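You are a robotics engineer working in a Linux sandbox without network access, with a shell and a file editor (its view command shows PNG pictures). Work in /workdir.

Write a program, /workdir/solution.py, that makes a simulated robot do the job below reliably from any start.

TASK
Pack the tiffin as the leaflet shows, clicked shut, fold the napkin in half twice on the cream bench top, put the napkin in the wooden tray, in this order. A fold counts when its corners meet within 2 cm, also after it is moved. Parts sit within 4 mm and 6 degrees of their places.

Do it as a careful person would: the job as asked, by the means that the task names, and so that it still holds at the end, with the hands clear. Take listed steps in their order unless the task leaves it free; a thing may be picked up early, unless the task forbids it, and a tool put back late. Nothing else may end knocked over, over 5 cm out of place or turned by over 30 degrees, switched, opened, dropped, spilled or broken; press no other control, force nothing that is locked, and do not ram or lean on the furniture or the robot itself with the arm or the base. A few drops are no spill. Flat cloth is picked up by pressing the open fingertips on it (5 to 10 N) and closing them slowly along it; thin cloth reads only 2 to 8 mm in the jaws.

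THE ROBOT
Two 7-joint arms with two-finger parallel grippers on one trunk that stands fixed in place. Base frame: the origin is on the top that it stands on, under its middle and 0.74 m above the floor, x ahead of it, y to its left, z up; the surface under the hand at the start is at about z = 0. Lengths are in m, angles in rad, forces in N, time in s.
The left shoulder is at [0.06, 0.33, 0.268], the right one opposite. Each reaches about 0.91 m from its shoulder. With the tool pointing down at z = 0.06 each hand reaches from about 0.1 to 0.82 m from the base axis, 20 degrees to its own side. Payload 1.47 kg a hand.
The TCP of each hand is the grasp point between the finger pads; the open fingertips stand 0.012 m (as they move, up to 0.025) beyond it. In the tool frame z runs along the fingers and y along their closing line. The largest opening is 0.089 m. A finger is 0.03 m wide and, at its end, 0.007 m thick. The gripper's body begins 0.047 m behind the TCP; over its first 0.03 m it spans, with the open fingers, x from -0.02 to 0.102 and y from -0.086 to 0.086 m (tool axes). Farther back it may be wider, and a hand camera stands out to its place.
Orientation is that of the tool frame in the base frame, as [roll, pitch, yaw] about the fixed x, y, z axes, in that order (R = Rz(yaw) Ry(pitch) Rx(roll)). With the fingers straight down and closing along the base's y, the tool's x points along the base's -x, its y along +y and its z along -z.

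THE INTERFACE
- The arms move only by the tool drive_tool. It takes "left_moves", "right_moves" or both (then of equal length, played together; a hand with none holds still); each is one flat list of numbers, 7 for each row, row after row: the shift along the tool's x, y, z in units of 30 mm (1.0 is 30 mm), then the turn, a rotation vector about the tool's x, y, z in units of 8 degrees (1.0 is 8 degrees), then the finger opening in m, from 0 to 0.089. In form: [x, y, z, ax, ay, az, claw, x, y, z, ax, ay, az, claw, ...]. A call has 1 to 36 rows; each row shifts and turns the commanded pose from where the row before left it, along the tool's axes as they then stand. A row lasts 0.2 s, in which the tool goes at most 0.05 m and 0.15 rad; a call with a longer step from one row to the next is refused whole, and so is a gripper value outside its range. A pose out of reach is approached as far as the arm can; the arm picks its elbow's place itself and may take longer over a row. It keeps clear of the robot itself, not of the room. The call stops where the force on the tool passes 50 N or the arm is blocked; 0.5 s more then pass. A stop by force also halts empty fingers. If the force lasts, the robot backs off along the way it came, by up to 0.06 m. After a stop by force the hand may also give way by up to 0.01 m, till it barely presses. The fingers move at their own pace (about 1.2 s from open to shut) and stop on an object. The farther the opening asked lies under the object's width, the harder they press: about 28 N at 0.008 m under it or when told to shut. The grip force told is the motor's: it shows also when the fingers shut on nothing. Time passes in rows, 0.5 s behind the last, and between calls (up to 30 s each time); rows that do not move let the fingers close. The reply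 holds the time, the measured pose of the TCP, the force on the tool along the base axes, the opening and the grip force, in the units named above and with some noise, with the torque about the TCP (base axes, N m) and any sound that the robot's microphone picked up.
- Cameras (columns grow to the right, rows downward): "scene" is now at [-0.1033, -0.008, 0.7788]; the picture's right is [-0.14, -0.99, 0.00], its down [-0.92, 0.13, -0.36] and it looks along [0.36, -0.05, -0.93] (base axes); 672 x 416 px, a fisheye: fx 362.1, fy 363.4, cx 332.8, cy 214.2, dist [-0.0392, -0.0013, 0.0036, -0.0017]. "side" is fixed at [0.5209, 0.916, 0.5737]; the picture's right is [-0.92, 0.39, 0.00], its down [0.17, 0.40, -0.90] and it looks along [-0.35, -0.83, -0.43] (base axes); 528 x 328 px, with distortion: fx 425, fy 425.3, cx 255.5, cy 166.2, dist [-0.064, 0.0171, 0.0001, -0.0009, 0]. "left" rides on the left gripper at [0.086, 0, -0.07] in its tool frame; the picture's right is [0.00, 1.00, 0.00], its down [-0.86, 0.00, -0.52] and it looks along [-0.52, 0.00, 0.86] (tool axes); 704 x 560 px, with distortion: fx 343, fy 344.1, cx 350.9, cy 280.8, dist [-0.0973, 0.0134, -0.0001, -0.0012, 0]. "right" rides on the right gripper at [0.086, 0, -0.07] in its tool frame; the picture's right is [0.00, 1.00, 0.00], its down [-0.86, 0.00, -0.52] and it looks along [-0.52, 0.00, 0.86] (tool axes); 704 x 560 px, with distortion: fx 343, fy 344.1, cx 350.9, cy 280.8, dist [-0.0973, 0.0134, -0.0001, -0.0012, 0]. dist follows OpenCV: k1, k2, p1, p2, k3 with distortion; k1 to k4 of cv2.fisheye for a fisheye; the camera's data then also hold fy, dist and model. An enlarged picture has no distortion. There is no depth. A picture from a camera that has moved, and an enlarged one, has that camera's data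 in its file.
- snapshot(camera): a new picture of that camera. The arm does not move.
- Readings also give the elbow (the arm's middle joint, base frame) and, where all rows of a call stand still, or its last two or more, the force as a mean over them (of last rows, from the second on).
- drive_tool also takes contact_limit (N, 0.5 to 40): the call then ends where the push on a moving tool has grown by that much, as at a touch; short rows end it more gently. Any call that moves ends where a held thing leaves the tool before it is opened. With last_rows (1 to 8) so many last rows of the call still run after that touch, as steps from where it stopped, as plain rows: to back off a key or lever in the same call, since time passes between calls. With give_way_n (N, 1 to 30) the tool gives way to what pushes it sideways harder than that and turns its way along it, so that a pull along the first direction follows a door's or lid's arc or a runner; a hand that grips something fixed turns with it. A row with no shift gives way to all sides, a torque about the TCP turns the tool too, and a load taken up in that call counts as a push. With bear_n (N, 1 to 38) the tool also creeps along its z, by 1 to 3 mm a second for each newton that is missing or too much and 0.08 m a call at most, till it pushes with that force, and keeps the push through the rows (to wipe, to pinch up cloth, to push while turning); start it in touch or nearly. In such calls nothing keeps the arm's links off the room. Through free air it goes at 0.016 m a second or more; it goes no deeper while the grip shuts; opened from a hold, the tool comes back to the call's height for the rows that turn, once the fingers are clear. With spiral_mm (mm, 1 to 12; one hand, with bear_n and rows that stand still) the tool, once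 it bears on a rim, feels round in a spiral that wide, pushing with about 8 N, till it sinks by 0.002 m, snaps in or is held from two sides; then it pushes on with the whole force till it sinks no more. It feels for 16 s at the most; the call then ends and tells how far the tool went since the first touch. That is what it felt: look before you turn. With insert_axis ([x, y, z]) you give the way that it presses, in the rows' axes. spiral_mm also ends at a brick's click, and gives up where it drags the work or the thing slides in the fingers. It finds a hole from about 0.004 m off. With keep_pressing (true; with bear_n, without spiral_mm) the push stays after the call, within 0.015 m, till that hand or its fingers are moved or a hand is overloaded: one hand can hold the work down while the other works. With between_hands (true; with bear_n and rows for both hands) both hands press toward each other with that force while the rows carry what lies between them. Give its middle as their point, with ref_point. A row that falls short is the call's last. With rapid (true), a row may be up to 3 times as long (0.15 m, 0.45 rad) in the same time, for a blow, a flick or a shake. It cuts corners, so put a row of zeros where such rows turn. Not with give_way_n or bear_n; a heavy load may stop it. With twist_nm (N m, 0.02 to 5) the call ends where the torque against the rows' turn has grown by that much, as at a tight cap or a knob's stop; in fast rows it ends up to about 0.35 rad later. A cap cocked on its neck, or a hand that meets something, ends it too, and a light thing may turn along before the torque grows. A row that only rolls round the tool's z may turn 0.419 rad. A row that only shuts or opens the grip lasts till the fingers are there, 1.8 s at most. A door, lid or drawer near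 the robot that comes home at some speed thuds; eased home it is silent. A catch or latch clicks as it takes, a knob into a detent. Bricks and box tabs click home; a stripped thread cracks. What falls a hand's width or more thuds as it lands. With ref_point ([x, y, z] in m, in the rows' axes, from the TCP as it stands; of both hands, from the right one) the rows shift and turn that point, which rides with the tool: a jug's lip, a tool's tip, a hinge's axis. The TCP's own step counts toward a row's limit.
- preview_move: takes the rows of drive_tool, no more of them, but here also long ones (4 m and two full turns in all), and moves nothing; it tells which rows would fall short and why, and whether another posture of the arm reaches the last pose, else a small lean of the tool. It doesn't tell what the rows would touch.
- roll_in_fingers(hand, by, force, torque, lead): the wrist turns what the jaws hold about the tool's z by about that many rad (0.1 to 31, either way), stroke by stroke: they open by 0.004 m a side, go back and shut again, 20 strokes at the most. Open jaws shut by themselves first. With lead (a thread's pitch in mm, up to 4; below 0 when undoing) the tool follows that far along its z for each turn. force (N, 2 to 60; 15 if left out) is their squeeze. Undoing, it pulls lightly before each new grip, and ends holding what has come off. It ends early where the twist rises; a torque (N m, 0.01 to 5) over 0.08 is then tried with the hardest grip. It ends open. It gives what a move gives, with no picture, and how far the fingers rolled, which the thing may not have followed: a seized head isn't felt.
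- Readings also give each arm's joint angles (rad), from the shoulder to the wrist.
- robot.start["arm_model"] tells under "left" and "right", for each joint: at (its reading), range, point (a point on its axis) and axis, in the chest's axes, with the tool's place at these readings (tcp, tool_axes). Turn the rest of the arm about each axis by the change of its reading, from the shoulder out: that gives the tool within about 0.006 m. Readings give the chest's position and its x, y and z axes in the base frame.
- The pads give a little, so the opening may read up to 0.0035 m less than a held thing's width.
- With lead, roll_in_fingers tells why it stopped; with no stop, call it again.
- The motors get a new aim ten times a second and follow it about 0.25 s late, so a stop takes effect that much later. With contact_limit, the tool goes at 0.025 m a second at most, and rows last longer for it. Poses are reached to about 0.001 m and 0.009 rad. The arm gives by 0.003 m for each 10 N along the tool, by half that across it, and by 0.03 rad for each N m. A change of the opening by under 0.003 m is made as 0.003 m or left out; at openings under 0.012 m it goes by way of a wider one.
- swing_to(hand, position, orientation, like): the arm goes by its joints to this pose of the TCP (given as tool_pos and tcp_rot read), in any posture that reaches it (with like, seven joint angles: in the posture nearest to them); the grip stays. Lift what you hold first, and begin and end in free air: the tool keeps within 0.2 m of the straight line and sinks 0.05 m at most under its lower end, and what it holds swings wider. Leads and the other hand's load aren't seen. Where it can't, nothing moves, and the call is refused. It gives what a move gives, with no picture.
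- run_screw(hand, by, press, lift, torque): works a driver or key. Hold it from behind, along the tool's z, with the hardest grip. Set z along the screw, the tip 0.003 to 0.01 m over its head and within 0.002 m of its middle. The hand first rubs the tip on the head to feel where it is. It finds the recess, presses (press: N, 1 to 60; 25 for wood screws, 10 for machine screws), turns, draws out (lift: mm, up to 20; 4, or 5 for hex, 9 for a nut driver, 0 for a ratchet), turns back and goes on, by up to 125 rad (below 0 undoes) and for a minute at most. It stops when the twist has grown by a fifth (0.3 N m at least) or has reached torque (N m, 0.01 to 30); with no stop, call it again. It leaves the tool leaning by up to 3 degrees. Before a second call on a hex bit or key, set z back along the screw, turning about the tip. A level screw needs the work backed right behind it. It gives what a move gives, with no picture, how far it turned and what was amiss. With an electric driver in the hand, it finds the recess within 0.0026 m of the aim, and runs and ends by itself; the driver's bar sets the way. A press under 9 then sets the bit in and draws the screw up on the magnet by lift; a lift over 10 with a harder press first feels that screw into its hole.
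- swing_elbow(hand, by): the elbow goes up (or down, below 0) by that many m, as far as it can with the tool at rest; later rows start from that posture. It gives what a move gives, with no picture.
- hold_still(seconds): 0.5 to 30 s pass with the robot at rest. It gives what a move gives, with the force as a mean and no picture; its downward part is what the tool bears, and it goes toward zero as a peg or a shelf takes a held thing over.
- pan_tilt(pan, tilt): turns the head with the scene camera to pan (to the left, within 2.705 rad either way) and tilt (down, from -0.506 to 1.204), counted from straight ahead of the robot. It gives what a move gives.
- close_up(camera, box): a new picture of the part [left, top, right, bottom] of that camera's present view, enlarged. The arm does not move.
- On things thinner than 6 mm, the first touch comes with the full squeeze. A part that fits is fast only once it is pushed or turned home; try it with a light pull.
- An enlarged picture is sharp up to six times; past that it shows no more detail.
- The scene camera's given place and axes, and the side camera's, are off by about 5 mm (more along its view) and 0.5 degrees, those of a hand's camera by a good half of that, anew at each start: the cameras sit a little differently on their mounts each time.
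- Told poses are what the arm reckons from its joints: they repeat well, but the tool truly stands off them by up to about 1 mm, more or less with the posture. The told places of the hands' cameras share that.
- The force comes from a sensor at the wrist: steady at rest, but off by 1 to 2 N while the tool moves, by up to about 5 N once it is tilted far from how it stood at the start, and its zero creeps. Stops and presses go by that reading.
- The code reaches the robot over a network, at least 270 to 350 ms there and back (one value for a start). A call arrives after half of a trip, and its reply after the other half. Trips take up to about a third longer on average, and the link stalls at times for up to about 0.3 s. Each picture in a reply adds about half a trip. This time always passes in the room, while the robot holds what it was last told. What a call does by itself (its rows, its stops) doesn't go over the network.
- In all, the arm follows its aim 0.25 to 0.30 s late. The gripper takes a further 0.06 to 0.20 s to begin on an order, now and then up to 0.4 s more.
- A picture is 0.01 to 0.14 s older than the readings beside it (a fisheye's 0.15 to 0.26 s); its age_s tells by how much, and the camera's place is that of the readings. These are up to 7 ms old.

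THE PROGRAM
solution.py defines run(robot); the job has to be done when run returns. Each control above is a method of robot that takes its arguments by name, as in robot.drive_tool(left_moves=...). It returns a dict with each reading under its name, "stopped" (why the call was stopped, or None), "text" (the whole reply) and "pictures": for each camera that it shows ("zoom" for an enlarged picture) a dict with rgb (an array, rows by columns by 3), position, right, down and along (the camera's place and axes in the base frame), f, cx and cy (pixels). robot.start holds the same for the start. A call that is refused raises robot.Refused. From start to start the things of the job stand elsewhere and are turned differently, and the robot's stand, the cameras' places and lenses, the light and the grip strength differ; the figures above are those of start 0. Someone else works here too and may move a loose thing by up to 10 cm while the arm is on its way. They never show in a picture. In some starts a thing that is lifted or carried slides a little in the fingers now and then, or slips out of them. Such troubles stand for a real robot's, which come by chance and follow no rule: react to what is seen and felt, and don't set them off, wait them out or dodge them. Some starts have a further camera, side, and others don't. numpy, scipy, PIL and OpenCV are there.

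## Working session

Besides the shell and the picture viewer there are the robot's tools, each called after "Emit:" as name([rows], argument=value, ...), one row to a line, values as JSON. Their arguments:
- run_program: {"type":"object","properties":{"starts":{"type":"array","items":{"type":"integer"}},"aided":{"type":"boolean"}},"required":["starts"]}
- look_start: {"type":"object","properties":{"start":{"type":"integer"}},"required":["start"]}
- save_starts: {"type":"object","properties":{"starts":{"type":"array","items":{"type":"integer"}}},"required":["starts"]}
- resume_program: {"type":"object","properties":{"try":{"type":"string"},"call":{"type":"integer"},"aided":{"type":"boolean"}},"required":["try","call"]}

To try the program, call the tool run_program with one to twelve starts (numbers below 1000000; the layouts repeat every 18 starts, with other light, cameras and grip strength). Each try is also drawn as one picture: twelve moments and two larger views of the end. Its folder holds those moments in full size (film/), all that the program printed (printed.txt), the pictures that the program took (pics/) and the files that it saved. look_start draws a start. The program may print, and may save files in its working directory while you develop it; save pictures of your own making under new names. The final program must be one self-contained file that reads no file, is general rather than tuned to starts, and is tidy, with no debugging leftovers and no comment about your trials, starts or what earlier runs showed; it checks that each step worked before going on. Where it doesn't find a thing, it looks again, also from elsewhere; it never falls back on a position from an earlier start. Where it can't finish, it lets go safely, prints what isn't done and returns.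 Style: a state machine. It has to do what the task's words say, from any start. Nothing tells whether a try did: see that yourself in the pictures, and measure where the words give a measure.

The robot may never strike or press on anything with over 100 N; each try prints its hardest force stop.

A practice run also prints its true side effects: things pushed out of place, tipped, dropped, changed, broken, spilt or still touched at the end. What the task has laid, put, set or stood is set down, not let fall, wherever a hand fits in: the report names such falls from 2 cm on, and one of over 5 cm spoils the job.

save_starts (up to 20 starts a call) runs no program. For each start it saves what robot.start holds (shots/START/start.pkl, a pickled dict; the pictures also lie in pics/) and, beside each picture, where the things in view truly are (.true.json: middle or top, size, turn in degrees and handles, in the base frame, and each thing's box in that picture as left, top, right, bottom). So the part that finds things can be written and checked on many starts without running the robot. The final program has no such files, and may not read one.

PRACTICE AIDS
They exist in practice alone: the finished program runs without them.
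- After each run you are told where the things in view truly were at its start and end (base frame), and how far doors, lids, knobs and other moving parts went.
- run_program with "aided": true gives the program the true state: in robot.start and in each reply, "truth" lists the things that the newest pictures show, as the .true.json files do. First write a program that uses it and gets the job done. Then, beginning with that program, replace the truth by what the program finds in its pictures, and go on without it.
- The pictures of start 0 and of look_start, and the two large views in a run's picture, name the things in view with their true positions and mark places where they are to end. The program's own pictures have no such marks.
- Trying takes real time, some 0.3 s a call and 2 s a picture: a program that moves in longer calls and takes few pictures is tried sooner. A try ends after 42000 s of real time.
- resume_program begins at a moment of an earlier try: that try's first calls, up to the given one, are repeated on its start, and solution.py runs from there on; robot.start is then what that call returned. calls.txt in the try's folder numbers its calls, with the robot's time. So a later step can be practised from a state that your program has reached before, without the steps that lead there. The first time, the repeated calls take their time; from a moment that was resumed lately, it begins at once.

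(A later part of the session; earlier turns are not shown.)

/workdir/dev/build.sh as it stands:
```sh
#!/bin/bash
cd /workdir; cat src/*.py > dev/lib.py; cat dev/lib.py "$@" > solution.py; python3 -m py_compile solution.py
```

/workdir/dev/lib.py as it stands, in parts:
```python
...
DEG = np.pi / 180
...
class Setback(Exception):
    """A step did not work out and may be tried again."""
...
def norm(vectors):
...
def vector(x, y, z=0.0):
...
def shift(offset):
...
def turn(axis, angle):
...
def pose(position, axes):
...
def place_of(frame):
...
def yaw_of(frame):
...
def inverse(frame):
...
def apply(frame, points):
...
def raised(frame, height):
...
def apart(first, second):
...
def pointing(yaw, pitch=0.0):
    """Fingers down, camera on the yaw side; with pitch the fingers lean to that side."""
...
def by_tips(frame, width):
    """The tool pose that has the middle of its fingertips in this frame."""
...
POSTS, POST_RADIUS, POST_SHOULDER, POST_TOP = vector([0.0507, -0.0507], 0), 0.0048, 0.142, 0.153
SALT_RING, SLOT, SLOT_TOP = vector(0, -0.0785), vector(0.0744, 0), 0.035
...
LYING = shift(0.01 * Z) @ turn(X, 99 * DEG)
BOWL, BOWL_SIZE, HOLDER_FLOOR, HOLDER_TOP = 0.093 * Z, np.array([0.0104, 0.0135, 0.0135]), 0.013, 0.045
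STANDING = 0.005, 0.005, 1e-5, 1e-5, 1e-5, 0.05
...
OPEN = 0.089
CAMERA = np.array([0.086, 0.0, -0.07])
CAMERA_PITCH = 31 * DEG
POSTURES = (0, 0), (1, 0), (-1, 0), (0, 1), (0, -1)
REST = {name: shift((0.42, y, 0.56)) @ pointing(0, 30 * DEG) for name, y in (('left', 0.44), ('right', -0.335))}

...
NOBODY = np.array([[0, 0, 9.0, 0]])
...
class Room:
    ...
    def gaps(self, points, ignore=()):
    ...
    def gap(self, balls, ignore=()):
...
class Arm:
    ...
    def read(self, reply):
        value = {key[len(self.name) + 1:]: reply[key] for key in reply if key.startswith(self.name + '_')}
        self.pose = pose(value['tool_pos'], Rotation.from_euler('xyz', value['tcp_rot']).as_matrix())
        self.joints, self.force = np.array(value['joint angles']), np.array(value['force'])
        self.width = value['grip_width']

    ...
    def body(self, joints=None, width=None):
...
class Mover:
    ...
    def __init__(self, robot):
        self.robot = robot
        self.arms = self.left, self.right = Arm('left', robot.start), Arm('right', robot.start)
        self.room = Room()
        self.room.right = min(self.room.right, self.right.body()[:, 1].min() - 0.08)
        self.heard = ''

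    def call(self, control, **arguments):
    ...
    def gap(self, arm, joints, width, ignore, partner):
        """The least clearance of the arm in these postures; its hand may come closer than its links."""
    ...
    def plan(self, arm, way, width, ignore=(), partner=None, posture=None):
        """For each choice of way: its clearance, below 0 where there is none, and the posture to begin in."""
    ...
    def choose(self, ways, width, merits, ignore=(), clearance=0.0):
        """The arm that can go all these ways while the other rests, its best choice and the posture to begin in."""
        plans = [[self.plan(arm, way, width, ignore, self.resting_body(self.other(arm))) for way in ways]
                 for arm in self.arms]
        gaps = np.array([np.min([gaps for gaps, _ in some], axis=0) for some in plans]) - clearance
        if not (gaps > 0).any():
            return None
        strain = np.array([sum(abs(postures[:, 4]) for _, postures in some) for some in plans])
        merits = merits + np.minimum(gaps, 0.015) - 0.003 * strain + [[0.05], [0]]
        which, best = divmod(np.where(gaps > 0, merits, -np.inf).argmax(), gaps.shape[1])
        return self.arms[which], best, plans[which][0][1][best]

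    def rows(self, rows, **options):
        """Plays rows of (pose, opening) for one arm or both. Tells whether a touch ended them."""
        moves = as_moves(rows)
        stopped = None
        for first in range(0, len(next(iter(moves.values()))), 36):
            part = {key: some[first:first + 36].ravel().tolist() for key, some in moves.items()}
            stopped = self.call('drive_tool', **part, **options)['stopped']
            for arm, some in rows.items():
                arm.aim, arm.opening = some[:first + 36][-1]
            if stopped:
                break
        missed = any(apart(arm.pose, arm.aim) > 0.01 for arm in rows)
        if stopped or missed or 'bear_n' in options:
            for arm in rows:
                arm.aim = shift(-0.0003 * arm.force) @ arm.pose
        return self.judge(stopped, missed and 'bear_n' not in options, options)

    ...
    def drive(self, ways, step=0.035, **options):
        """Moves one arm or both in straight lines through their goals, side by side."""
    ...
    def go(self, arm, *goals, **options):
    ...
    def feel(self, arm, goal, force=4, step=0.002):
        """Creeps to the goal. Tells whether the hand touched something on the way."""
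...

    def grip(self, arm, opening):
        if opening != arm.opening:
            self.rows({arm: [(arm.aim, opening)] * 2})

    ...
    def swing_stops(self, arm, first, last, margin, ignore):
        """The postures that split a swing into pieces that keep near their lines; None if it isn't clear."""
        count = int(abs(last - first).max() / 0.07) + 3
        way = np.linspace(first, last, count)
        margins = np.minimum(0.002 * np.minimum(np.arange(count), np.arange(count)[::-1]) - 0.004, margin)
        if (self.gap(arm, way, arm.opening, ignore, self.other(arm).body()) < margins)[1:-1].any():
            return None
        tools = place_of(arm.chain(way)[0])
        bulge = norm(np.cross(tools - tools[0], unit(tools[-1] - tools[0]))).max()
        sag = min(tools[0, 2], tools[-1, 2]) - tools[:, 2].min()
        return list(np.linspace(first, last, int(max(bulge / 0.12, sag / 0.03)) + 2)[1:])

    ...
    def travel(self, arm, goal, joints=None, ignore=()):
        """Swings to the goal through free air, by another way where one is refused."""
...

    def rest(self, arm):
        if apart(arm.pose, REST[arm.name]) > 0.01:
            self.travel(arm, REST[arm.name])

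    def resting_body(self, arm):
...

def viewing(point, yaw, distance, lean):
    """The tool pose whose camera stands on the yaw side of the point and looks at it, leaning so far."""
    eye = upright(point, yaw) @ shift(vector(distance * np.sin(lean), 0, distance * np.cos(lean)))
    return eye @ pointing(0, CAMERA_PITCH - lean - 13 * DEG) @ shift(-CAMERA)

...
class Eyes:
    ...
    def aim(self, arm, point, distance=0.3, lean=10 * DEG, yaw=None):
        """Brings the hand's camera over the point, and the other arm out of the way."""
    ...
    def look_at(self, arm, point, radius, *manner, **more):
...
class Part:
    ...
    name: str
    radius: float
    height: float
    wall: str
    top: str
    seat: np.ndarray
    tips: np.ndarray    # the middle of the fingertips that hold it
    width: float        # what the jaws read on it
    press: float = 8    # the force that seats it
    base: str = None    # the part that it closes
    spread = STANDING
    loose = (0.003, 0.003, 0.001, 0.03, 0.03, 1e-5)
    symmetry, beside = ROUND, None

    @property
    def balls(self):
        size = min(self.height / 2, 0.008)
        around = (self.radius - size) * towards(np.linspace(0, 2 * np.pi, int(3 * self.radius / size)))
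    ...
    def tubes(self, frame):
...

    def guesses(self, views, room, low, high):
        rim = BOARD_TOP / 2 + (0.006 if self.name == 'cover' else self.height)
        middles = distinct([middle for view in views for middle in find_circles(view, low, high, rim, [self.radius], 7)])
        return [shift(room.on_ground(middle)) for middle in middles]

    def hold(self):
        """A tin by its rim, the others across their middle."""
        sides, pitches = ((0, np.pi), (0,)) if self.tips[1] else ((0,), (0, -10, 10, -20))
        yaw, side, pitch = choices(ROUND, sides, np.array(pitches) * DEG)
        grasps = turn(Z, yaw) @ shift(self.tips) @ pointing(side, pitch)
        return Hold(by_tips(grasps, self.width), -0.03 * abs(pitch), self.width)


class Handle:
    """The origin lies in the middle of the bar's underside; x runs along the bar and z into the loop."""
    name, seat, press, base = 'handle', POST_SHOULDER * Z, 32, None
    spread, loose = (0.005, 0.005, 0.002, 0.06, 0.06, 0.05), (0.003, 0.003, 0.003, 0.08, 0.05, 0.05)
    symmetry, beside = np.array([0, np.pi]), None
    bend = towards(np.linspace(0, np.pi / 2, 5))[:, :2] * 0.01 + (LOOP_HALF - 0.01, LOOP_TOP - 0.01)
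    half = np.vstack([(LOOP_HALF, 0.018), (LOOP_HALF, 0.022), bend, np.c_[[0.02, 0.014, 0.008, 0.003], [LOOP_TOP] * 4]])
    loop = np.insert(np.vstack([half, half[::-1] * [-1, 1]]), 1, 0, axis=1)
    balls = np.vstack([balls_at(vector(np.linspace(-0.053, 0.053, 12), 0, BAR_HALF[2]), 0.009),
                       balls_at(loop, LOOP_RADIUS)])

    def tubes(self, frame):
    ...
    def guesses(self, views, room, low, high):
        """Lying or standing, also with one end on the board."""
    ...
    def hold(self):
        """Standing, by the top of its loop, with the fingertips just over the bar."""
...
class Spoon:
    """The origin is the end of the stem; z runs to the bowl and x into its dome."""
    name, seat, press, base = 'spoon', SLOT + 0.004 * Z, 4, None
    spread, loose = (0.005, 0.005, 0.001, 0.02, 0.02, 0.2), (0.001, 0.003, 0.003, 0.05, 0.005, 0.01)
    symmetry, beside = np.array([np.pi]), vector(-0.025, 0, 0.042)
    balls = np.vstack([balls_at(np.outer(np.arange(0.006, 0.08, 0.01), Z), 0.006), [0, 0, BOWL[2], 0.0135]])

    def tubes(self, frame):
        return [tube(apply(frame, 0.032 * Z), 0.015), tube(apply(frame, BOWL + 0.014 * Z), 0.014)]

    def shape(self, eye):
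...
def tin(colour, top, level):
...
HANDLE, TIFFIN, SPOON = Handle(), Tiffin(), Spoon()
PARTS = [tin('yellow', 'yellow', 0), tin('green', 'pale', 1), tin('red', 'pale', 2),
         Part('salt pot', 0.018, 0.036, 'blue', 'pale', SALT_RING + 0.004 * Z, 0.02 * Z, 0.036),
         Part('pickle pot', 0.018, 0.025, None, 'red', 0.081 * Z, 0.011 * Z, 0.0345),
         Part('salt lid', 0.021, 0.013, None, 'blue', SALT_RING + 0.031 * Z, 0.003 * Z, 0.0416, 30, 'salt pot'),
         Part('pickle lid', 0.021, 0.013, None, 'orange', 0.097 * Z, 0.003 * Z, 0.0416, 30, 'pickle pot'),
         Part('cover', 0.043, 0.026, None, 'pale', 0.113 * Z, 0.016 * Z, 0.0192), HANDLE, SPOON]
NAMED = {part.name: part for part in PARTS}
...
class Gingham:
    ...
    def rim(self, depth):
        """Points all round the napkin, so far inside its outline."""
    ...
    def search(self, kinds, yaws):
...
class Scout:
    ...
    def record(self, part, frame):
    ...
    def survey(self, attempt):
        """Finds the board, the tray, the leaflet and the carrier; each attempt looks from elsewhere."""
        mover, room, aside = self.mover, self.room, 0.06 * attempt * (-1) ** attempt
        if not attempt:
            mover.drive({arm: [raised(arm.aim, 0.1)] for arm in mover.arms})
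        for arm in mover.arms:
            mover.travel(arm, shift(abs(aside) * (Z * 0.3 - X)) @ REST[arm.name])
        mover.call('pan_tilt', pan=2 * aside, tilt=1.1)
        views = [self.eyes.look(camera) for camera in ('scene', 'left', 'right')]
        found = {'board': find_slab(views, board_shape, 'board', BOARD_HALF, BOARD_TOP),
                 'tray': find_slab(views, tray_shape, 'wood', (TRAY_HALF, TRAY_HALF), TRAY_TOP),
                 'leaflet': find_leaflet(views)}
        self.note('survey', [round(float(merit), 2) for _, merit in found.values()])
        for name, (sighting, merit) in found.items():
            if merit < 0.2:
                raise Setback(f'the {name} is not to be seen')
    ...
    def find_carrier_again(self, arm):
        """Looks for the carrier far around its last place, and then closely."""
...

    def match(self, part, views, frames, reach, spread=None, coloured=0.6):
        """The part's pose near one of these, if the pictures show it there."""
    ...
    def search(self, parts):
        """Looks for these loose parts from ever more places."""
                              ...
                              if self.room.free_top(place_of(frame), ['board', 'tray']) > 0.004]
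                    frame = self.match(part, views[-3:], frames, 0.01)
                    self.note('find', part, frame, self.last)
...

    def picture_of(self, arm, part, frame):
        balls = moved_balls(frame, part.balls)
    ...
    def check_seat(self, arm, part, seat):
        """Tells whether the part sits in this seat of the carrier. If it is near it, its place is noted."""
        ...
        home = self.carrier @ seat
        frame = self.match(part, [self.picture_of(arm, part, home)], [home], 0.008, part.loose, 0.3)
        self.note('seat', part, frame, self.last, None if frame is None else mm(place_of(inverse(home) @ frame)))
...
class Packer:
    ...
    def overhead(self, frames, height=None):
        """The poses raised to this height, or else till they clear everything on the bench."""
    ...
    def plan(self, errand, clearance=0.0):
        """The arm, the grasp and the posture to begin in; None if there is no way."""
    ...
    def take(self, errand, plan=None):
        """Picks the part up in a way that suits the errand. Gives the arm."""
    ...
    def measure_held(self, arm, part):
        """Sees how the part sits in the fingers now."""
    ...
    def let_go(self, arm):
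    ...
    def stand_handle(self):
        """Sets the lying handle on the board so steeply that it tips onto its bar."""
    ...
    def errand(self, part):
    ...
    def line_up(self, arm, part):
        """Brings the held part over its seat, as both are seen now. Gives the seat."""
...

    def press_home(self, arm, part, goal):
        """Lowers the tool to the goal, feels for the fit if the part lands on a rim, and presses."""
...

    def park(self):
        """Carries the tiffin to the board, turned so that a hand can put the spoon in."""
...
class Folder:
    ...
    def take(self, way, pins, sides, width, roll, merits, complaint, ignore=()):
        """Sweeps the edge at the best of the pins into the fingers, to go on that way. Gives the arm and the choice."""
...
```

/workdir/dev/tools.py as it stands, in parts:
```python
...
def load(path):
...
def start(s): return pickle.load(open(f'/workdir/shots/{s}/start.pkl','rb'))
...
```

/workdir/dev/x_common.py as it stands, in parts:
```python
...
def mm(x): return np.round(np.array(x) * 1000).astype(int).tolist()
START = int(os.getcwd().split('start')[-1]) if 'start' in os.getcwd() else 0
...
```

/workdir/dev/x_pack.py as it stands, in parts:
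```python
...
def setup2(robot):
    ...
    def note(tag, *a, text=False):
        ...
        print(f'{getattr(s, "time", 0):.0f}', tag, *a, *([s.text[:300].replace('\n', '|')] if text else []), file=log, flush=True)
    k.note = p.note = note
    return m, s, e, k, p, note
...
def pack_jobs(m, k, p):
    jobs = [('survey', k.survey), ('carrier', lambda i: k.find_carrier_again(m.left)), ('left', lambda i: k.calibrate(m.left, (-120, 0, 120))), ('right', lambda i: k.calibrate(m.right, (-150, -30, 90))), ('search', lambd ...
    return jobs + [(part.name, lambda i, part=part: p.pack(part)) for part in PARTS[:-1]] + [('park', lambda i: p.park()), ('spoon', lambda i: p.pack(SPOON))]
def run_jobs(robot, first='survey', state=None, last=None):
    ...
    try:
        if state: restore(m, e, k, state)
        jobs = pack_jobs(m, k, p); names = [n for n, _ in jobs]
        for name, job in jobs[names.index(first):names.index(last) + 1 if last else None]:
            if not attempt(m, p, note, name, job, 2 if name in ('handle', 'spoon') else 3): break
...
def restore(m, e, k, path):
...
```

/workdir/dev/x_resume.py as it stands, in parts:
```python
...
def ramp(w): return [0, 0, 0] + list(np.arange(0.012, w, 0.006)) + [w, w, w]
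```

View /workdir/v/a.png

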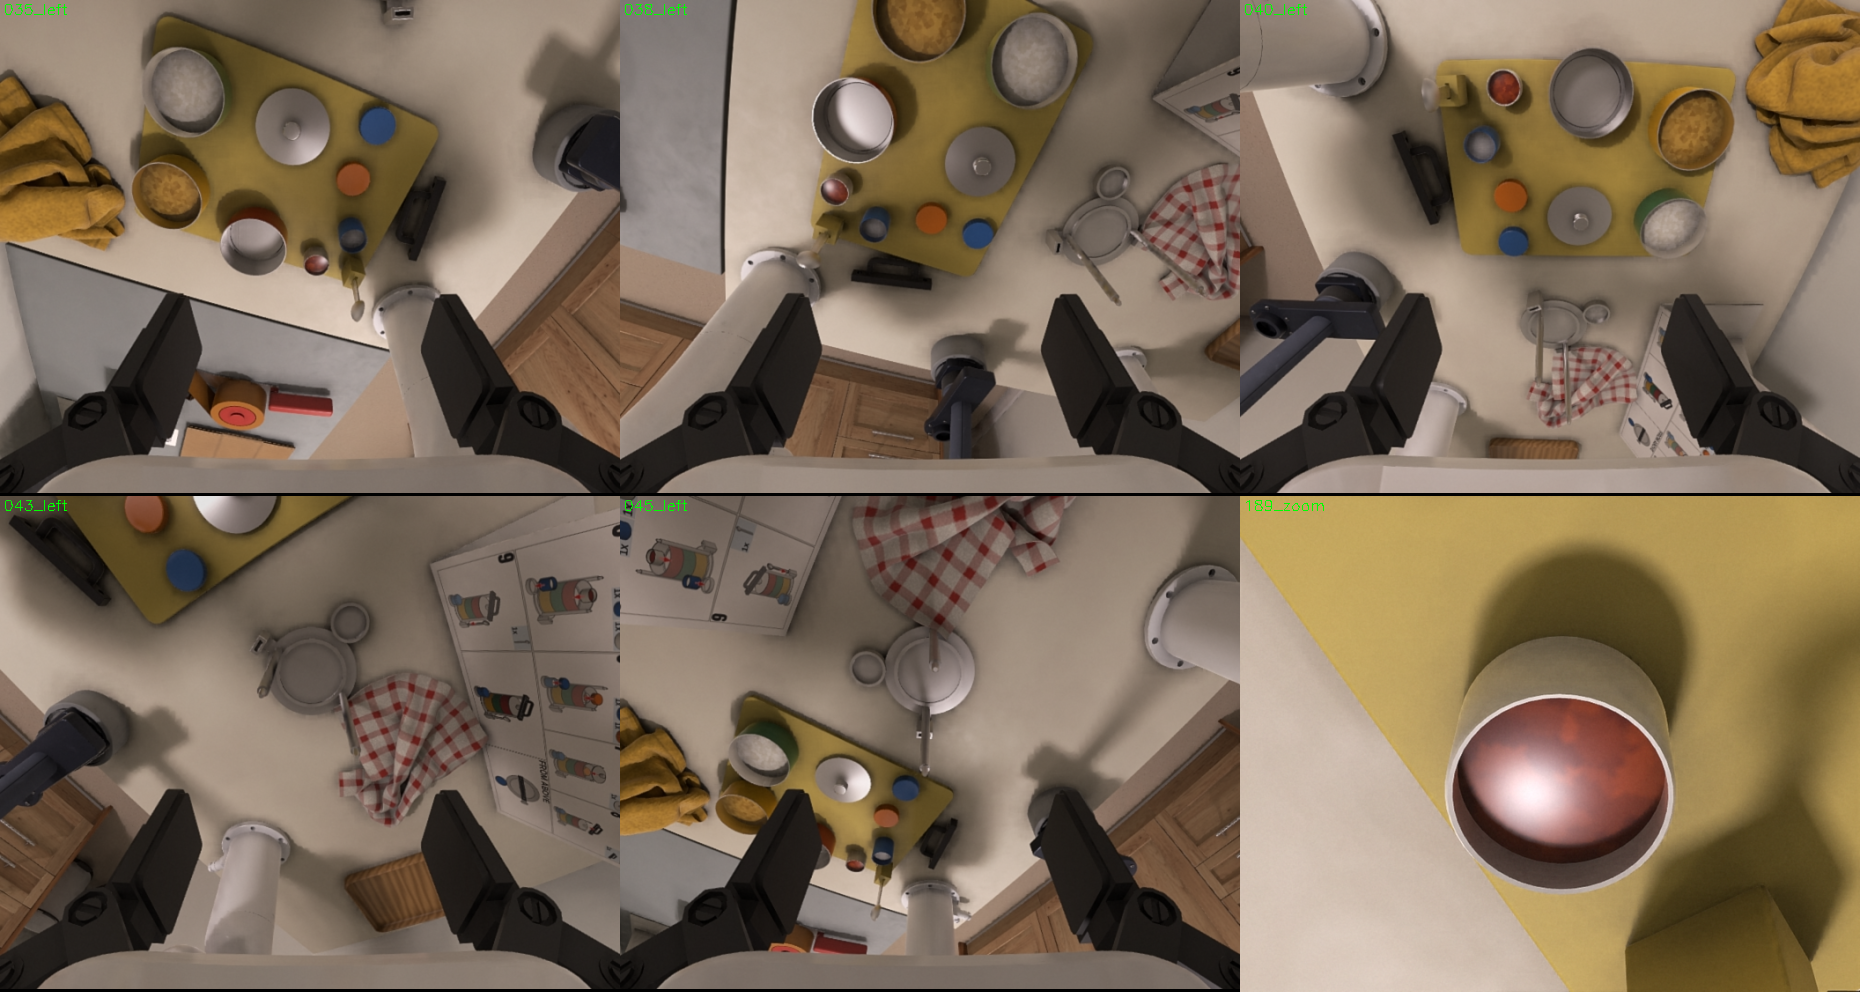

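```bash
cd /workdir && python3 - <<'E'
def sub(path, old, new, count=1):
    s = open(path).read(); assert old in s, (path, old); open(path, 'w').write(s.replace(old, new, count))
def cut(path, a, b, new):
    s = open(path).read(); i = s.index(a); j = s.index(b, i) if b else len(s); open(path, 'w').write(s[:i] + new + s[j:])
M = 'src/30_move.py'
sub(M, '''        self.room.right = min(self.room.right,''', '''        self.resting = {arm: self.plan(arm, [REST[arm.name]], OPEN, partner=NOBODY)[1][0] for arm in self.arms}
        self.room.right = min(self.room.right,''')
cut(M, '    def rest(self, arm):', '\n\ndef viewing', '''    def rest(self, arm):
        if apart(arm.pose, REST[arm.name]) > 0.01:
            self.travel(arm, REST[arm.name], self.resting[arm])
''')
sub(M, '''        plans = [[self.plan(arm, way, width, ignore, self.resting_body(self.other(arm))) for way in ways]
                 for arm in self.arms]
''', '''        plans = [[self.plan(arm, way, width, ignore, other.body(self.resting[other], OPEN)) for way in ways]
                 for arm, other in zip(self.arms, self.arms[::-1])]
''')
cut(M, "        margins = np.minimum(0.002", "            return None", '''        gaps, ramp = self.gap(arm, way, arm.opening, ignore, self.other(arm).body()), 0.002 * np.arange(count) - 0.004
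        ends = np.clip(gaps[[0, -1]], -0.02, 0)
        if (gaps < np.minimum(np.minimum(ends[0] + ramp, ends[1] + ramp[::-1]), margin))[1:-1].any():
''')
sub(M, "        self.width = value['grip_width']", "        self.width, self.torque = value['grip_width'], np.array(value['torque'])")
sub(M, "        missed = any(apart(arm.pose, arm.aim) > 0.01 for arm in rows)", "        missed = any(apart(arm.pose, arm.aim) > 0.01 + 0.0005 * norm(arm.force) for arm in rows)")
sub(M, "    def grip(self, arm, opening):", '''    def push(self, arm, force):
        """Pushes straight down, ever harder up to this force. Tells whether something clicked."""
        self.heard, start = '', place_of(arm.pose)
        for wanted in (*np.arange(6, force, 7), force, force):
            step = (arm.force - wanted * Z) * GIVE + (start - place_of(arm.pose)) * [1, 1, 0]
            self.rows({arm: [(shift(step) @ arm.aim, arm.opening)] * 2})
            self.note('push', wanted, np.round(arm.force, 1), np.round(1000 * (place_of(arm.pose) - start), 1), self.heard)
            if self.heard or arm.pose[2, 3] < start[2] - 0.012:
                break
        self.go(arm, arm.pose, step=0.004)
        return bool(self.heard)

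    def grip(self, arm, opening):''')
sub(M, "CAMERA_PITCH = 31 * DEG\n", "CAMERA_PITCH = 31 * DEG\nGIVE = np.array([0.00015, 0.00015, 0.0003])    # of the arm, for each newton\n")
S = 'src/50_scout.py'
cut(S, "        if not attempt:\n", "        mover.call('pan_tilt'", '''        if not attempt:
            mover.drive({arm: [raised(arm.aim, 0.1)] for arm in mover.arms})
        mover.rest(mover.right)
        mover.travel(mover.left, shift(abs(aside) * (Z * 0.3 - X)) @ REST['left'])
''')
sub(S, "spread=None, coloured=0.6)", "spread=None, coloured=0.15)")
sub(S, "part.loose, 0.3)", "part.loose)")
sub(S, "views[-3:], frames, 0.01)", "views[-3:], frames, 0.01, coloured=0.55)")
sub(S, "    def picture_of(", '''    def find_spoon(self):
        """Looks for the spoon in the holder, which stands in one of two corners of the board."""
        for aside, side in product((130, 60, 200), (0, np.pi)):
            holder = self.room.board @ turn(Z, side) @ shift(HOLDER)
            frames = [holder @ turn(Z, yaw) for yaw in (0, np.pi)]
            self.room.tubes['spoon'] = SPOON.tubes(holder)
            view = self.eyes.look_at(self.mover.left, apply(holder, 0.06 * Z), 0.07, 0.25, 35 * DEG,
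                                     yaw_of(holder) + aside * DEG)
            frame = self.match(SPOON, [view], frames, 0.014)
            self.note('find', SPOON, frame, self.last)
            if frame is not None:
                return self.record(SPOON, frame)
        raise Setback('the spoon is not to be seen')

    def picture_of(''')
T = 'src/42_things.py'
cut(T, '''    def guesses(self, views, room, low, high):
        """Upright in the holder''', "    def hold(self):", "")
sub('src/25_shapes.py', "BOWL, BOWL_SIZE, HOLDER_FLOOR, HOLDER_TOP = 0.093 * Z, np.array([0.0104, 0.0135, 0.0135]), 0.013, 0.045", "BOWL, BOWL_SIZE, HOLDER = 0.093 * Z, np.array([0.0104, 0.0135, 0.0135]), vector(-0.1475, 0.095, 0.013)")
sub(T, "    press: float = 8    # the force that seats it\n", "")
sub(T, "0.0416, 30, 'salt pot'", "0.0416, 'salt pot'"); sub(T, "0.0416, 30, 'pickle pot'", "0.0416, 'pickle pot'")
sub(T, "name, seat, press, base = 'handle', POST_SHOULDER * Z, 32, None", "name, seat, base = 'handle', POST_SHOULDER * Z, None")
sub(T, "name, seat, press, base = 'spoon', SLOT + 0.004 * Z, 4, None", "name, seat, base = 'spoon', SLOT + 0.004 * Z, None")
P = 'src/55_pack.py'
cut(P, '    def press_home(', '    def park(', '''    def sight_pot(self, arm, lid, goal):
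        """The lid's goal, set right by a close look at its pot."""
        pot = NAMED[lid.base]
        self.mover.go(arm, raised(goal, 0.035) @ inverse(self.held), step=0.015)
        frame = self.scout.match(pot, [self.scout.picture_of(arm, pot, raised(goal, pot.seat[2] - lid.seat[2]))],
                                 [raised(goal, pot.seat[2] - lid.seat[2])], 0.006)
        self.measure_held(arm, lid)
        self.note('confirm', pot, frame, self.scout.last, None if frame is None else np.round(1000 * (place_of(frame) - place_of(goal)), 1))
        return goal if frame is None else shift((place_of(frame) - place_of(goal))[:2]) @ goal

    def lower(self, arm, part, goal):
        """Lowers the tool to the goal, and feels for the fit if the part lands on a rim."""
        mover = self.mover
        off = lambda: np.round(1000 * (place_of(arm.pose) - place_of(goal)), 1)
        if not mover.feel(arm, raised(goal, 0.014), 6, 0.005):
            self.note('hover', off())
            for _ in range(3):
                mover.rows({arm: [(arm.aim, arm.opening)] * 3}); self.note('wait', off())
                mover.rows({arm: [(shift((place_of(goal) - place_of(arm.pose))[:2]) @ arm.aim, arm.opening)] * 3}); self.note('servo', off(), arm.torque, arm.force)
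            mover.feel(arm, raised(arm.aim, -0.018), 4)
        high = arm.pose[2, 3] - goal[2, 3]
        self.note('touch', off(), np.round(arm.force, 1), mover.heard)
        if high > 0.04:
            raise Setback(f'the {part.name} met something on its way down')
        if high > 0.0025:
            mover.rows({arm: [(arm.aim, arm.opening)] * 5}, bear_n=5); self.note('borne', off(), arm.torque, arm.force)
            mover.rows({arm: [(arm.aim, arm.opening)] * 3}); self.note('after', off(), arm.torque, arm.force)
            mover.rows({arm: [(arm.aim, arm.opening)] * 3}, spiral_mm=3, bear_n=5,
                       insert_axis=(-arm.aim[2, :3]).tolist())
            self.note('spiral', off(), mover.heard)
        return arm.pose[2, 3] - goal[2, 3] < 0.004

    def centre_pot(self, arm, lid):
        """Slides the pot, by the lid that is on it, to the middle of its tin."""
        astray = (apply(self.scout.carrier, lid.seat) - place_of(arm.pose @ self.held)) * [1, 1, 0]
        if norm(astray) > 0.0012:
            self.mover.go(arm, shift(astray + 0.001 * Z) @ arm.pose, step=0.002)
            self.note('centred', mm(astray))

    def snap(self, arm, lid, frame):
        """Presses the lid shut with the fingertips."""
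        self.mover.grip(arm, 0.014)
        top = by_tips(shift(apply(frame, lid.height * Z)) @ pointing(yaw_of(arm.aim) + np.pi), 0.014)
        self.mover.go(arm, raised(top, 0.008), step=0.015)
        self.mover.feel(arm, raised(top, -0.005), 3)
        self.note('top', np.round(1000 * (place_of(arm.pose) - place_of(top)), 1))
        return self.mover.push(arm, 40)

    def pack(self, part):
        """Takes the part to its seat, and sees that it sits there."""
        mover, scout = self.mover, self.scout
        if part.name not in scout.places and part.name in self.tried:
            scout.find_carrier_again(mover.left)
            if scout.check_seat(mover.left, part, self.tried[part.name]):
                return
        if part.name not in scout.places:
            scout.find_spoon() if part is SPOON else scout.search([part])
        if part is HANDLE and scout.places[part.name][2, 2] < 0.9:
            self.stand_handle()
        arm = self.take(self.errand(part))
        seat = self.line_up(arm, part)
        goal = self.sight_pot(arm, part, scout.carrier @ seat) if part.base else scout.carrier @ seat
        home = self.lower(arm, part, goal @ inverse(self.held))
        if home and part.name == 'pickle lid':
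            self.centre_pot(arm, part)
        if part is HANDLE:
            home = mover.push(arm, 42)
        goal = arm.pose @ self.held
        self.let_go(arm)
        if home and part.base:
            self.snap(arm, part, goal)
        mover.go(arm, self.overhead(arm.aim))
        if not (scout.check_seat(arm, part, seat) and home):
            raise Setback(f'the {part.name} does not sit in its place')

''')
sub('dev/x_pack.py', "k.note = p.note = note", "k.note = p.note = m.note = note")
sub('dev/x_pack.py', "('search', lambda i: k.search(PARTS[::-1]))", "('find spoon', lambda i: k.find_spoon()), ('search', lambda i: k.search(PARTS[-2::-1]))")
E
grep -n "def pointing" -A3 src/10_base.py; grep DONE runs/080_start{1,6}/log.txt | grep "pickle pot"; python3 -c "
exec(open('dev/lib.py').read()); print(yaw_of(pointing(0.3)))"
```

```text
121:def pointing(yaw, pitch=0.0):
122-    """Fingers down, camera on the yaw side; with pitch the fingers lean to that side."""
123-    return turn(Z, yaw) @ turn(X, np.pi) @ turn(Y, pitch)
124-
runs/080_start1/log.txt:300 DONE pickle pot call 148
runs/080_start6/log.txt:340 DONE pickle pot call 170
0.3
```

```bash
cd /workdir && cat dev/x_resume.py; sed -i 's/@ pointing(yaw_of(arm.aim) + np.pi), 0.014)/@ turn_of(arm.aim), 0.014)/' src/55_pack.py
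```

```text
import pickle, traceback
RUN = int(os.getcwd().split('/')[-1][:3])
def resumed(robot):
    s0 = pickle.load(open(f'/workdir/shots/{START % 18}/start.pkl', 'rb'))
    st = dict(s0); st.update({k: v for k, v in robot.start.items() if k not in ('pictures', 'truth')})
    sys_t = {}
    import glob, json
    for f in glob.glob(f'/workdir/shots/{START % 18}/pics/*.true.json'):
        for t in json.load(open(f))['things']: sys_t[t['name']] = t
    sys_t.update({t['name']: t for t in robot.start.get('truth', []) if t['name'] == 'napkin'})
    st['truth'] = list(sys_t.values()); robot.start = st
    m, s, e, f = setup(robot)
    for arm in m.arms: arm.opening = 0.0 if arm.width < 0.01 else arm.opening
    return m, s, e, f
def release(m, holds, widths, height, force=None, roll=0.0):
    m.drive({arm: [jaws(*hold, 0, height, roll)] for arm, hold in holds.items()}, step=0.01)
    opt = dict(bear_n=force) if force else {}
    m.rows({arm: [(jaws(*hold, w, height, roll), w) for w in widths] for arm, hold in holds.items()}, **opt)
    m.drive({arm: [jaws(*hold, arm.opening, 0.08, roll)] for arm, hold in holds.items()}, step=0.02)
def ramp(w): return [0, 0, 0] + list(np.arange(0.012, w, 0.006)) + [w, w, w]
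```

```bash
cd /workdir && cat >> dev/x_pack.py <<'E'
def mend_start(robot):
    import glob, json
    if 'arm_model' in robot.start and 'left' in robot.start.get('pictures', {}): return
    st = dict(pickle.load(open(f'/workdir/shots/{START % 18}/start.pkl', 'rb'))); st.update({k: v for k, v in robot.start.items() if k not in ('pictures', 'truth')})
    st['truth'] = robot.start.get('truth', []); robot.start = st
E
cat > dev/res.sh <<'E'
#!/bin/bash
# res.sh 'START: (run, state, first job, last job)', ...
cd /workdir; cat > /tmp/e_res.py <<F

CONFIG = {$1}
def run(robot):
    mend_start(robot); r, state, first, *last = CONFIG[START]
    run_jobs(robot, first, f'/workdir/runs/{r:03d}_start{START}/state_{state}.pkl', *last)
F
dev/build.sh dev/x_common.py dev/x_pack.py $2 /tmp/e_res.py; python3 -c "import solution"
E
chmod +x dev/res.sh; python3 - <<'E'
def sub(path, old, new, count=1):
    s = open(path).read(); assert old in s, (path, old); open(path, 'w').write(s.replace(old, new, count))
sub('/workdir/dev/x_pack.py', "        if state: restore(m, e, k, state)\n", "        if state: restore(m, e, k, state)\n        if state and first not in ('spoon', 'find spoon') and 'resting' not in state and START == 6: k.find_spoon()\n")
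E
dev/res.sh "1: (80, 'pickle_pot', 'salt lid'), 6: (80, 'pickle_pot', 'salt lid')"
```

```text
(no output)
```

Emit:
resume_program(try="runs/080_start1", call=148, aided=true)

```text
start 1: the program ran to its end; ended at 686 s after 217 calls; force stops 0; side effects: none; picture: runs/081_start1/film.png
truly, at the start (base frame, m): tiffin carrier middle [0.271, 0.029, 0.077], turned -91.0 degrees; yellow tin middle [0.462, 0.327, 0.029], turned -92.0 degrees; green tin middle [0.457, 0.207, 0.029], turned -92.0 degrees; red tin middle [0.345, 0.332, 0.029], turned -92.0 degrees; pickle pot middle [0.257, 0.372, 0.022], turned -92.0 degrees; steel cover middle [0.336, 0.185, 0.022], turned 90.0 degrees; tiffin spoon middle [0.206, 0.372, 0.066], turned -92.0 degrees; salt pot middle [0.254, 0.308, 0.027], turned -92.0 degrees; pickle lid middle [0.251, 0.245, 0.016], turned 88.0 degrees; carrying handle middle [0.156, 0.197, 0.014], turned 128.0 degrees; salt lid middle [0.249, 0.177, 0.016], turned 88.0 degrees; napkin middle [0.356, -0.18, 0.014], its own corners [[0.338, -0.231, 0.001], [0.256, -0.178, 0.03], [0.315, -0.033, 0.001], [0.505, -0.216, 0.003]], 41% lying open; cream bench top top [0.332, -0.075, 0.0], turned 90.0 degrees; napkin tray top [0.317, -0.454, 0.005], turned -84.0 degrees; leaflet middle [0.603, -0.175, 0.133], turned -87.0 degrees; yellow chopping board middle [0.345, 0.272, 0.023], turned -92.0 degrees
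truly, at the end (base frame, m): tiffin carrier middle [0.272, 0.029, 0.077], turned -92.0 degrees; yellow tin middle [0.295, 0.038, 0.025], turned -93.0 degrees; green tin middle [0.295, 0.039, 0.061], turned -94.0 degrees; red tin middle [0.294, 0.038, 0.097], turned -99.0 degrees; pickle pot middle [0.293, 0.038, 0.094], turned -109.0 degrees; steel cover middle [0.294, 0.038, 0.126], turned 88.0 degrees; tiffin spoon middle [0.205, 0.372, 0.066], turned -92.0 degrees; salt pot middle [0.215, 0.041, 0.022], turned 132.0 degrees; pickle lid middle [0.293, 0.038, 0.104], turned 89.0 degrees; carrying handle middle [0.294, 0.039, 0.164], turned 88.0 degrees; salt lid middle [0.215, 0.041, 0.037], turned 71.0 degrees; napkin middle [0.356, -0.18, 0.014], its own corners [[0.338, -0.231, 0.001], [0.256, -0.178, 0.03], [0.315, -0.033, 0.001], [0.505, -0.216, 0.003]], 41% lying open; cream bench top top [0.332, -0.075, 0.0], turned 90.0 degrees; napkin tray top [0.317, -0.454, 0.005], turned -84.0 degrees; yellow chopping board middle [0.344, 0.272, 0.023], turned -92.0 degrees; leaflet middle [0.603, -0.175, 0.133], turned -87.0 degrees
SETBACK salt lid the salt lid is no longer where it was
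SETBACK salt lid it slipped out of the fingers
SETBACK pickle lid it slipped out of the fingers
SETBACK handle the fingers met something on the way to the handle
SETBACK handle the handle does not sit in its place
```

```bash
cd /workdir && cut -c1-170 runs/081_start1/log.txt
```

```text
0 plan left -135 [ 0.7 -0.7 -0.   3.  -0.   0.9 -1.7]
310 confirm salt lid None (0.0, 0.0)
310 SETBACK salt lid the salt lid is no longer where it was 
324 find salt lid [0, 1, -1] (0.93, 1.0)
324 plan left -135 [ 0.7 -0.7 -0.   3.  -0.   0.9 -1.7]
334 confirm salt lid [0, 2, -1] (0.79, 1.0)
336 confirm salt lid [0, 2, 0] (0.81, 1.0)
343 grip 0.0412 [-0.  -0.1  0.3] [-0.2  0.3  0.4]
351 check ([-1, 1], -0.2) 0.64
351 held [-0.5  0.5 -0.1] [ 0.   0.3 -0. ] 0.8
356 held [-0.  -0.5  0.4] [ 0.1  0.  -0. ] 0.83
356 confirm salt pot [0, 2, 0] (0.76, 1.0) [  1.7   0.1 -27. ]
359 hover [-1.  -0.3 14.1]
361 wait [-0.9 -0.5 14.4]
362 servo [ 0.1 -0.5 14.3] [0.07 0.   0.  ] [ 0.1 -0.4  0.1]
364 wait [ 0.1 -0.5 14.3]
365 servo [ 0.3  0.4 14.4] [0.03 0.04 0.  ] [ 0.3 -0.1 -0.2]
367 wait [ 0.3  0.4 14.4]
368 servo [ 0.3  0.4 14.4] [0.   0.01 0.  ] [ 0.1  0.1 -0.1]
371 touch [0.2 0.3 0.8] [ 0.1 -0.1  0.6] 
380 top [-0.4  0.2 -1. ]
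382 push 6 [-0.4  0.6  4.3] [ 0.3 -0.5 -0.2] 
383 push 13 [0.  1.4 8.5] [ 0.3 -0.8 -0.1] 
384 push 20 [-1.4  2.3 15.4] [ 0.5 -1.  -0.3] 
386 push 27 [-1.2  3.3 21.3] [ 0.4 -0.9 -1.6] 
387 push 34 [-3.4  3.2 27.8] [ 0.5 -0.6 -2.1] heard: snap
389 SETBACK salt lid it slipped out of the fingers heard: snap
396 carrier 0.5
400 carrier 0.51
400 check ([-1, 3], 0.5) 0.48
400 seat salt lid [0, 1, 1] (0.72, 1.0) [0, 0, 0] true [0, -1, 6] 0
400 DONE salt lid call 59
400 plan left 45 [-0.3 -0.8  0.5  2.9  0.6  1.1  0.6]
409 confirm pickle lid [0, 1, -1] (0.87, 1.0)
411 confirm pickle lid [0, 1, -1] (0.8, 1.0)
418 grip 0.0412 [-0.4 -0.1  0.4] [-0.1  0.1  0.4]
426 check ([0, 3], -0.8) 0.58
426 held [ 0.2  0.8 -0.1] [ 0.2 -0.1 -0. ] 0.94
432 held [-0.2 -0.4  0.3] [-0. -0. -0.] 0.92
432 confirm pickle pot [0, 0, -1] (0.81, 1.0) [  0.1  -0.6 -16. ]
435 hover [-0.4  0.2 14.3]
436 wait [-0.3  0.3 14.5]
438 servo [-0.3  0.3 14.5] [ 0.03  0.02 -0.01] [ 0.2 -0.1 -0.2]
439 wait [-0.3  0.3 14.5]
441 servo [ 0.8 -0.8 14.2] [0.02 0.   0.  ] [ 0.1 -0.1  0. ]
442 wait [ 0.8 -0.8 14.2]
444 servo [ 0.   0.2 14.3] [ 0.03  0.06 -0.01] [ 0.5 -0.1  0. ]
447 touch [-0.2  0.1  0.7] [0.6 0.1 0.6] 
448 centred [0, 2, 0]
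457 top [ 0.  -0.2 -0.4]
458 push 6 [0.4 0.3 2.3] [ 0.2  0.  -0.3] 
460 push 13 [-0.3  0.4  9.3] [ 0.8 -0.3 -1. ] 
461 push 20 [-0.1  1.1 14.3] [ 1.3 -0.3 -1.6] 
462 push 27 [ 0.4  1.4 20.9] [ 1.6 -0.3 -2.4] 
464 push 34 [-0.6  3.2 27.7] [ 0.8 -0.5 -3.6] 
466 push 40 [ 0.6  3.2 35. ] [ 2.1 -1.  -2.9] 
467 push 40 [ 2.4  1.2 37.1] [ 1.7 -0.8 -3.1] 
470 SETBACK pickle lid it slipped out of the fingers 
477 carrier 0.54
480 carrier 0.58
480 check ([-1, 0], 0.2) 0.66
480 seat pickle lid [1, 1, -1] (0.84, 1.0) [-1, 0, 0] true [2, -1, 7] 0
480 DONE pickle lid call 108
480 plan left 0 [ 0.5 -0.4  0.   2.7 -0.   0.8  0.5]
490 confirm cover [0, 1, 0] (0.83, 1.0)
492 confirm cover [0, 1, 0] (0.79, 1.0)
499 grip 0.02 [-0.1 -0.4  0.6] [ 0.6 -0.3  1.1]
507 check ([-1, 1], -0.1) 0.73
507 held [0.1 0.7 0.6] [-0.   0.1  0. ] 0.68
514 hover [-0.2  0.5 14.5]
515 wait [-0.2  0.5 14.8]
517 servo [-0.2 -0.3 14.7] [0.04 0.08 0.  ] [ 0.6 -0.2 -0.4]
518 wait [-0.2 -0.2 14.6]
520 servo [-0.2 -0.2 14.7] [0.05 0.06 0.  ] [ 0.4 -0.3 -0.3]
521 wait [-0.2 -0.2 14.6]
523 servo [-0.2 -0.2 14.7] [0.06 0.06 0.  ] [ 0.4 -0.4 -0.4]
525 touch [ 0.5 -0.3  0.3] [ 0.1 -0.1  0.6] 
530 check ([-1, 1], -0.1) 0.69
530 seat cover [1, 0, 0] (0.72, 1.0) [1, -1, 0] true [1, 1, 13] 0
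530 DONE cover call 136
530 plan left 127 [ 1.5 -0.6 -0.6  2.8 -0.3  1.  -2.8]
541 confirm handle [-1, 0, 0] (0.93, 1.0)
542 confirm handle [-1, 0, 1] (0.91, 1.0)
549 grip 0.012 [ 0.2 -0.   0.4] [ 0.4 -0.7  0.6]
561 held [0.8 0.2 1. ] [1.2 1.4 0. ] 0.97
565 down [0, 0, 8]
568 plan left 28 [ 0.2 -0.1 -0.   2.5  0.1  0.8  0.6]
575 confirm handle [-4, -5, -3] (0.75, 1.0)
576 confirm handle [-3, -2, -1] (0.79, 1.0)
581 SETBACK handle the fingers met something on the way to the handle  [[0.26, 0.08, -0.03, 2.57, 0.19, 0.61, 0.56], [-0.01, -0.6, -0.0, 1.8, 0.01, 1.42, -0.01]]
582 plan left 28 [ 0.2 -0.1 -0.   2.5  0.1  0.8  0.6]
584 confirm handle [-2, -1, 1] (0.89, 1.0)
586 confirm handle [-2, -1, 1] (0.87, 1.0)
592 grip 0.0796 [-0.3 -0.2  0.5] [0.3 0.1 1.1]
600 held [-2.1 -2.4 -0.8] [-0.5  0.5 -0.4] 0.33
604 down [-1, 0, 6]
608 plan left -32 [ 0.1 -0.6 -0.   2.9  0.   0.8 -0.5]
615 confirm handle [8, 6, -7] (0.51, 0.31)
617 confirm handle [0, 7, -7] (0.53, 0.56)
624 grip 0.0097 [-0.4 -0.4  3.4] [ 1.4 -0.1  2.1]
632 check ([0, 1], -0.4) 0.51
632 held [-0.3 -2.3  1.2] [-3.1 -0.1 -0.3] 0.84
636 hover [ 0.7  0.1 14.1]
638 wait [ 0.8  0.2 14.4]
639 servo [ 0.8  0.2 14.4] [0.   0.03 0.  ] [ 0.2  0.  -0.1]
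641 wait [ 0.8  0.2 14.4]
642 servo [-0.2  0.3 15. ] [0.04 0.05 0.  ] [ 0.4 -0.2 -0.2]
644 wait [-0.2  0.3 15.1]
645 servo [-0.2 -0.6 15. ] [0.03 0.08 0.  ] [ 0.6 -0.1 -0.6]
647 touch [-0.2  0.6  7.7] [ 0.   0.  -0.6] 
649 borne [0.2 0.7 1. ] [ 0.05 -0.04  0.  ] [0.  1.1 0.2]
651 after [0.1 0.7 0.9] [ 0.05 -0.02  0.01] [0.2 0.6 0. ]
668 spiral [ 0.9  1.5 -0.8] 
669 push 6 [-2.9  1.6  2.8] [ 0.   0.1 -0.3] 
671 push 13 [-2.7  3.6  7. ] [-0.3  0.2 -0.7] 
672 push 20 [-4.8  6.4 14.9] [-0.1  0.  -0.7] 
673 push 27 [-7.7  7.4 22.3] [ 0.2 -0.1 -0.9] 
674 push 34 [-6.1  6.  25.3] [-0.2  0.5 -2.1] heard: snap
681 check ([0, 1], -0.1) 0.53
681 seat handle [1, 5, -3] (0.8, 1.0) [4, 0, 0] true [0, 0, 22] 0
681 SETBACK handle the handle does not sit in its place heard: snap
```

```bash
cd /workdir && awk '$2>395 && $2<482' runs/081_start1/calls.txt | tr '\n' ';' | sed 's/ s / /g; s/drive_tool/d/g'; echo; ls runs/081_start1/pics/*zoom.png | xargs -n1 basename | cut -c1-3 | tr '\n' ' '; python3 dev/mont.py v/a.png 6 320 $(ls runs/081_start1/pics/*zoom.png | tail -42)
```

```text
202 395.6 swing_to;203 395.9 close_up;204 399.8 swing_to;205 400.1 close_up;206 402.8 close_up;207 403.4 close_up;208 407.3 swing_to;209 409.2 d;210 409.5 close_up;211 411.3 d;212 411.6 close_up;213 412.8 d;214 416.0 d;215 417.9 d;216 419.3 d;217 421.8 d;218 425.1 d;219 426.4 d;220 427.0 close_up;221 427.6 close_up;222 430.1 d;223 431.7 d;224 432.1 close_up;225 432.7 close_up;226 434.8 d;227 436.4 d;228 437.8 d;229 439.3 d;230 440.8 d;231 442.2 d;232 443.8 d;233 446.6 d;234 447.9 d;235 449.6 d;236 451.2 d;237 453.2 d;238 454.7 d;239 457.0 d;240 458.3 d;241 459.6 d;242 460.8 d;243 462.1 d;244 464.1 d;245 465.8 d;246 467.1 d;247 469.8 d;248 471.3 d;249 473.0 d;250 474.5 d;251 477.1 swing_to;252 477.4 close_up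;253 480.4 swing_to;254 480.8 close_up;
179 183 197 199 208 209 212 213 239 241 242 243 246 248 257 258 261 262 291 293 294 296 299 301 309 310 324 325 330 332 340 348 350 355 357 366 373 375 384 385 408 409 
```

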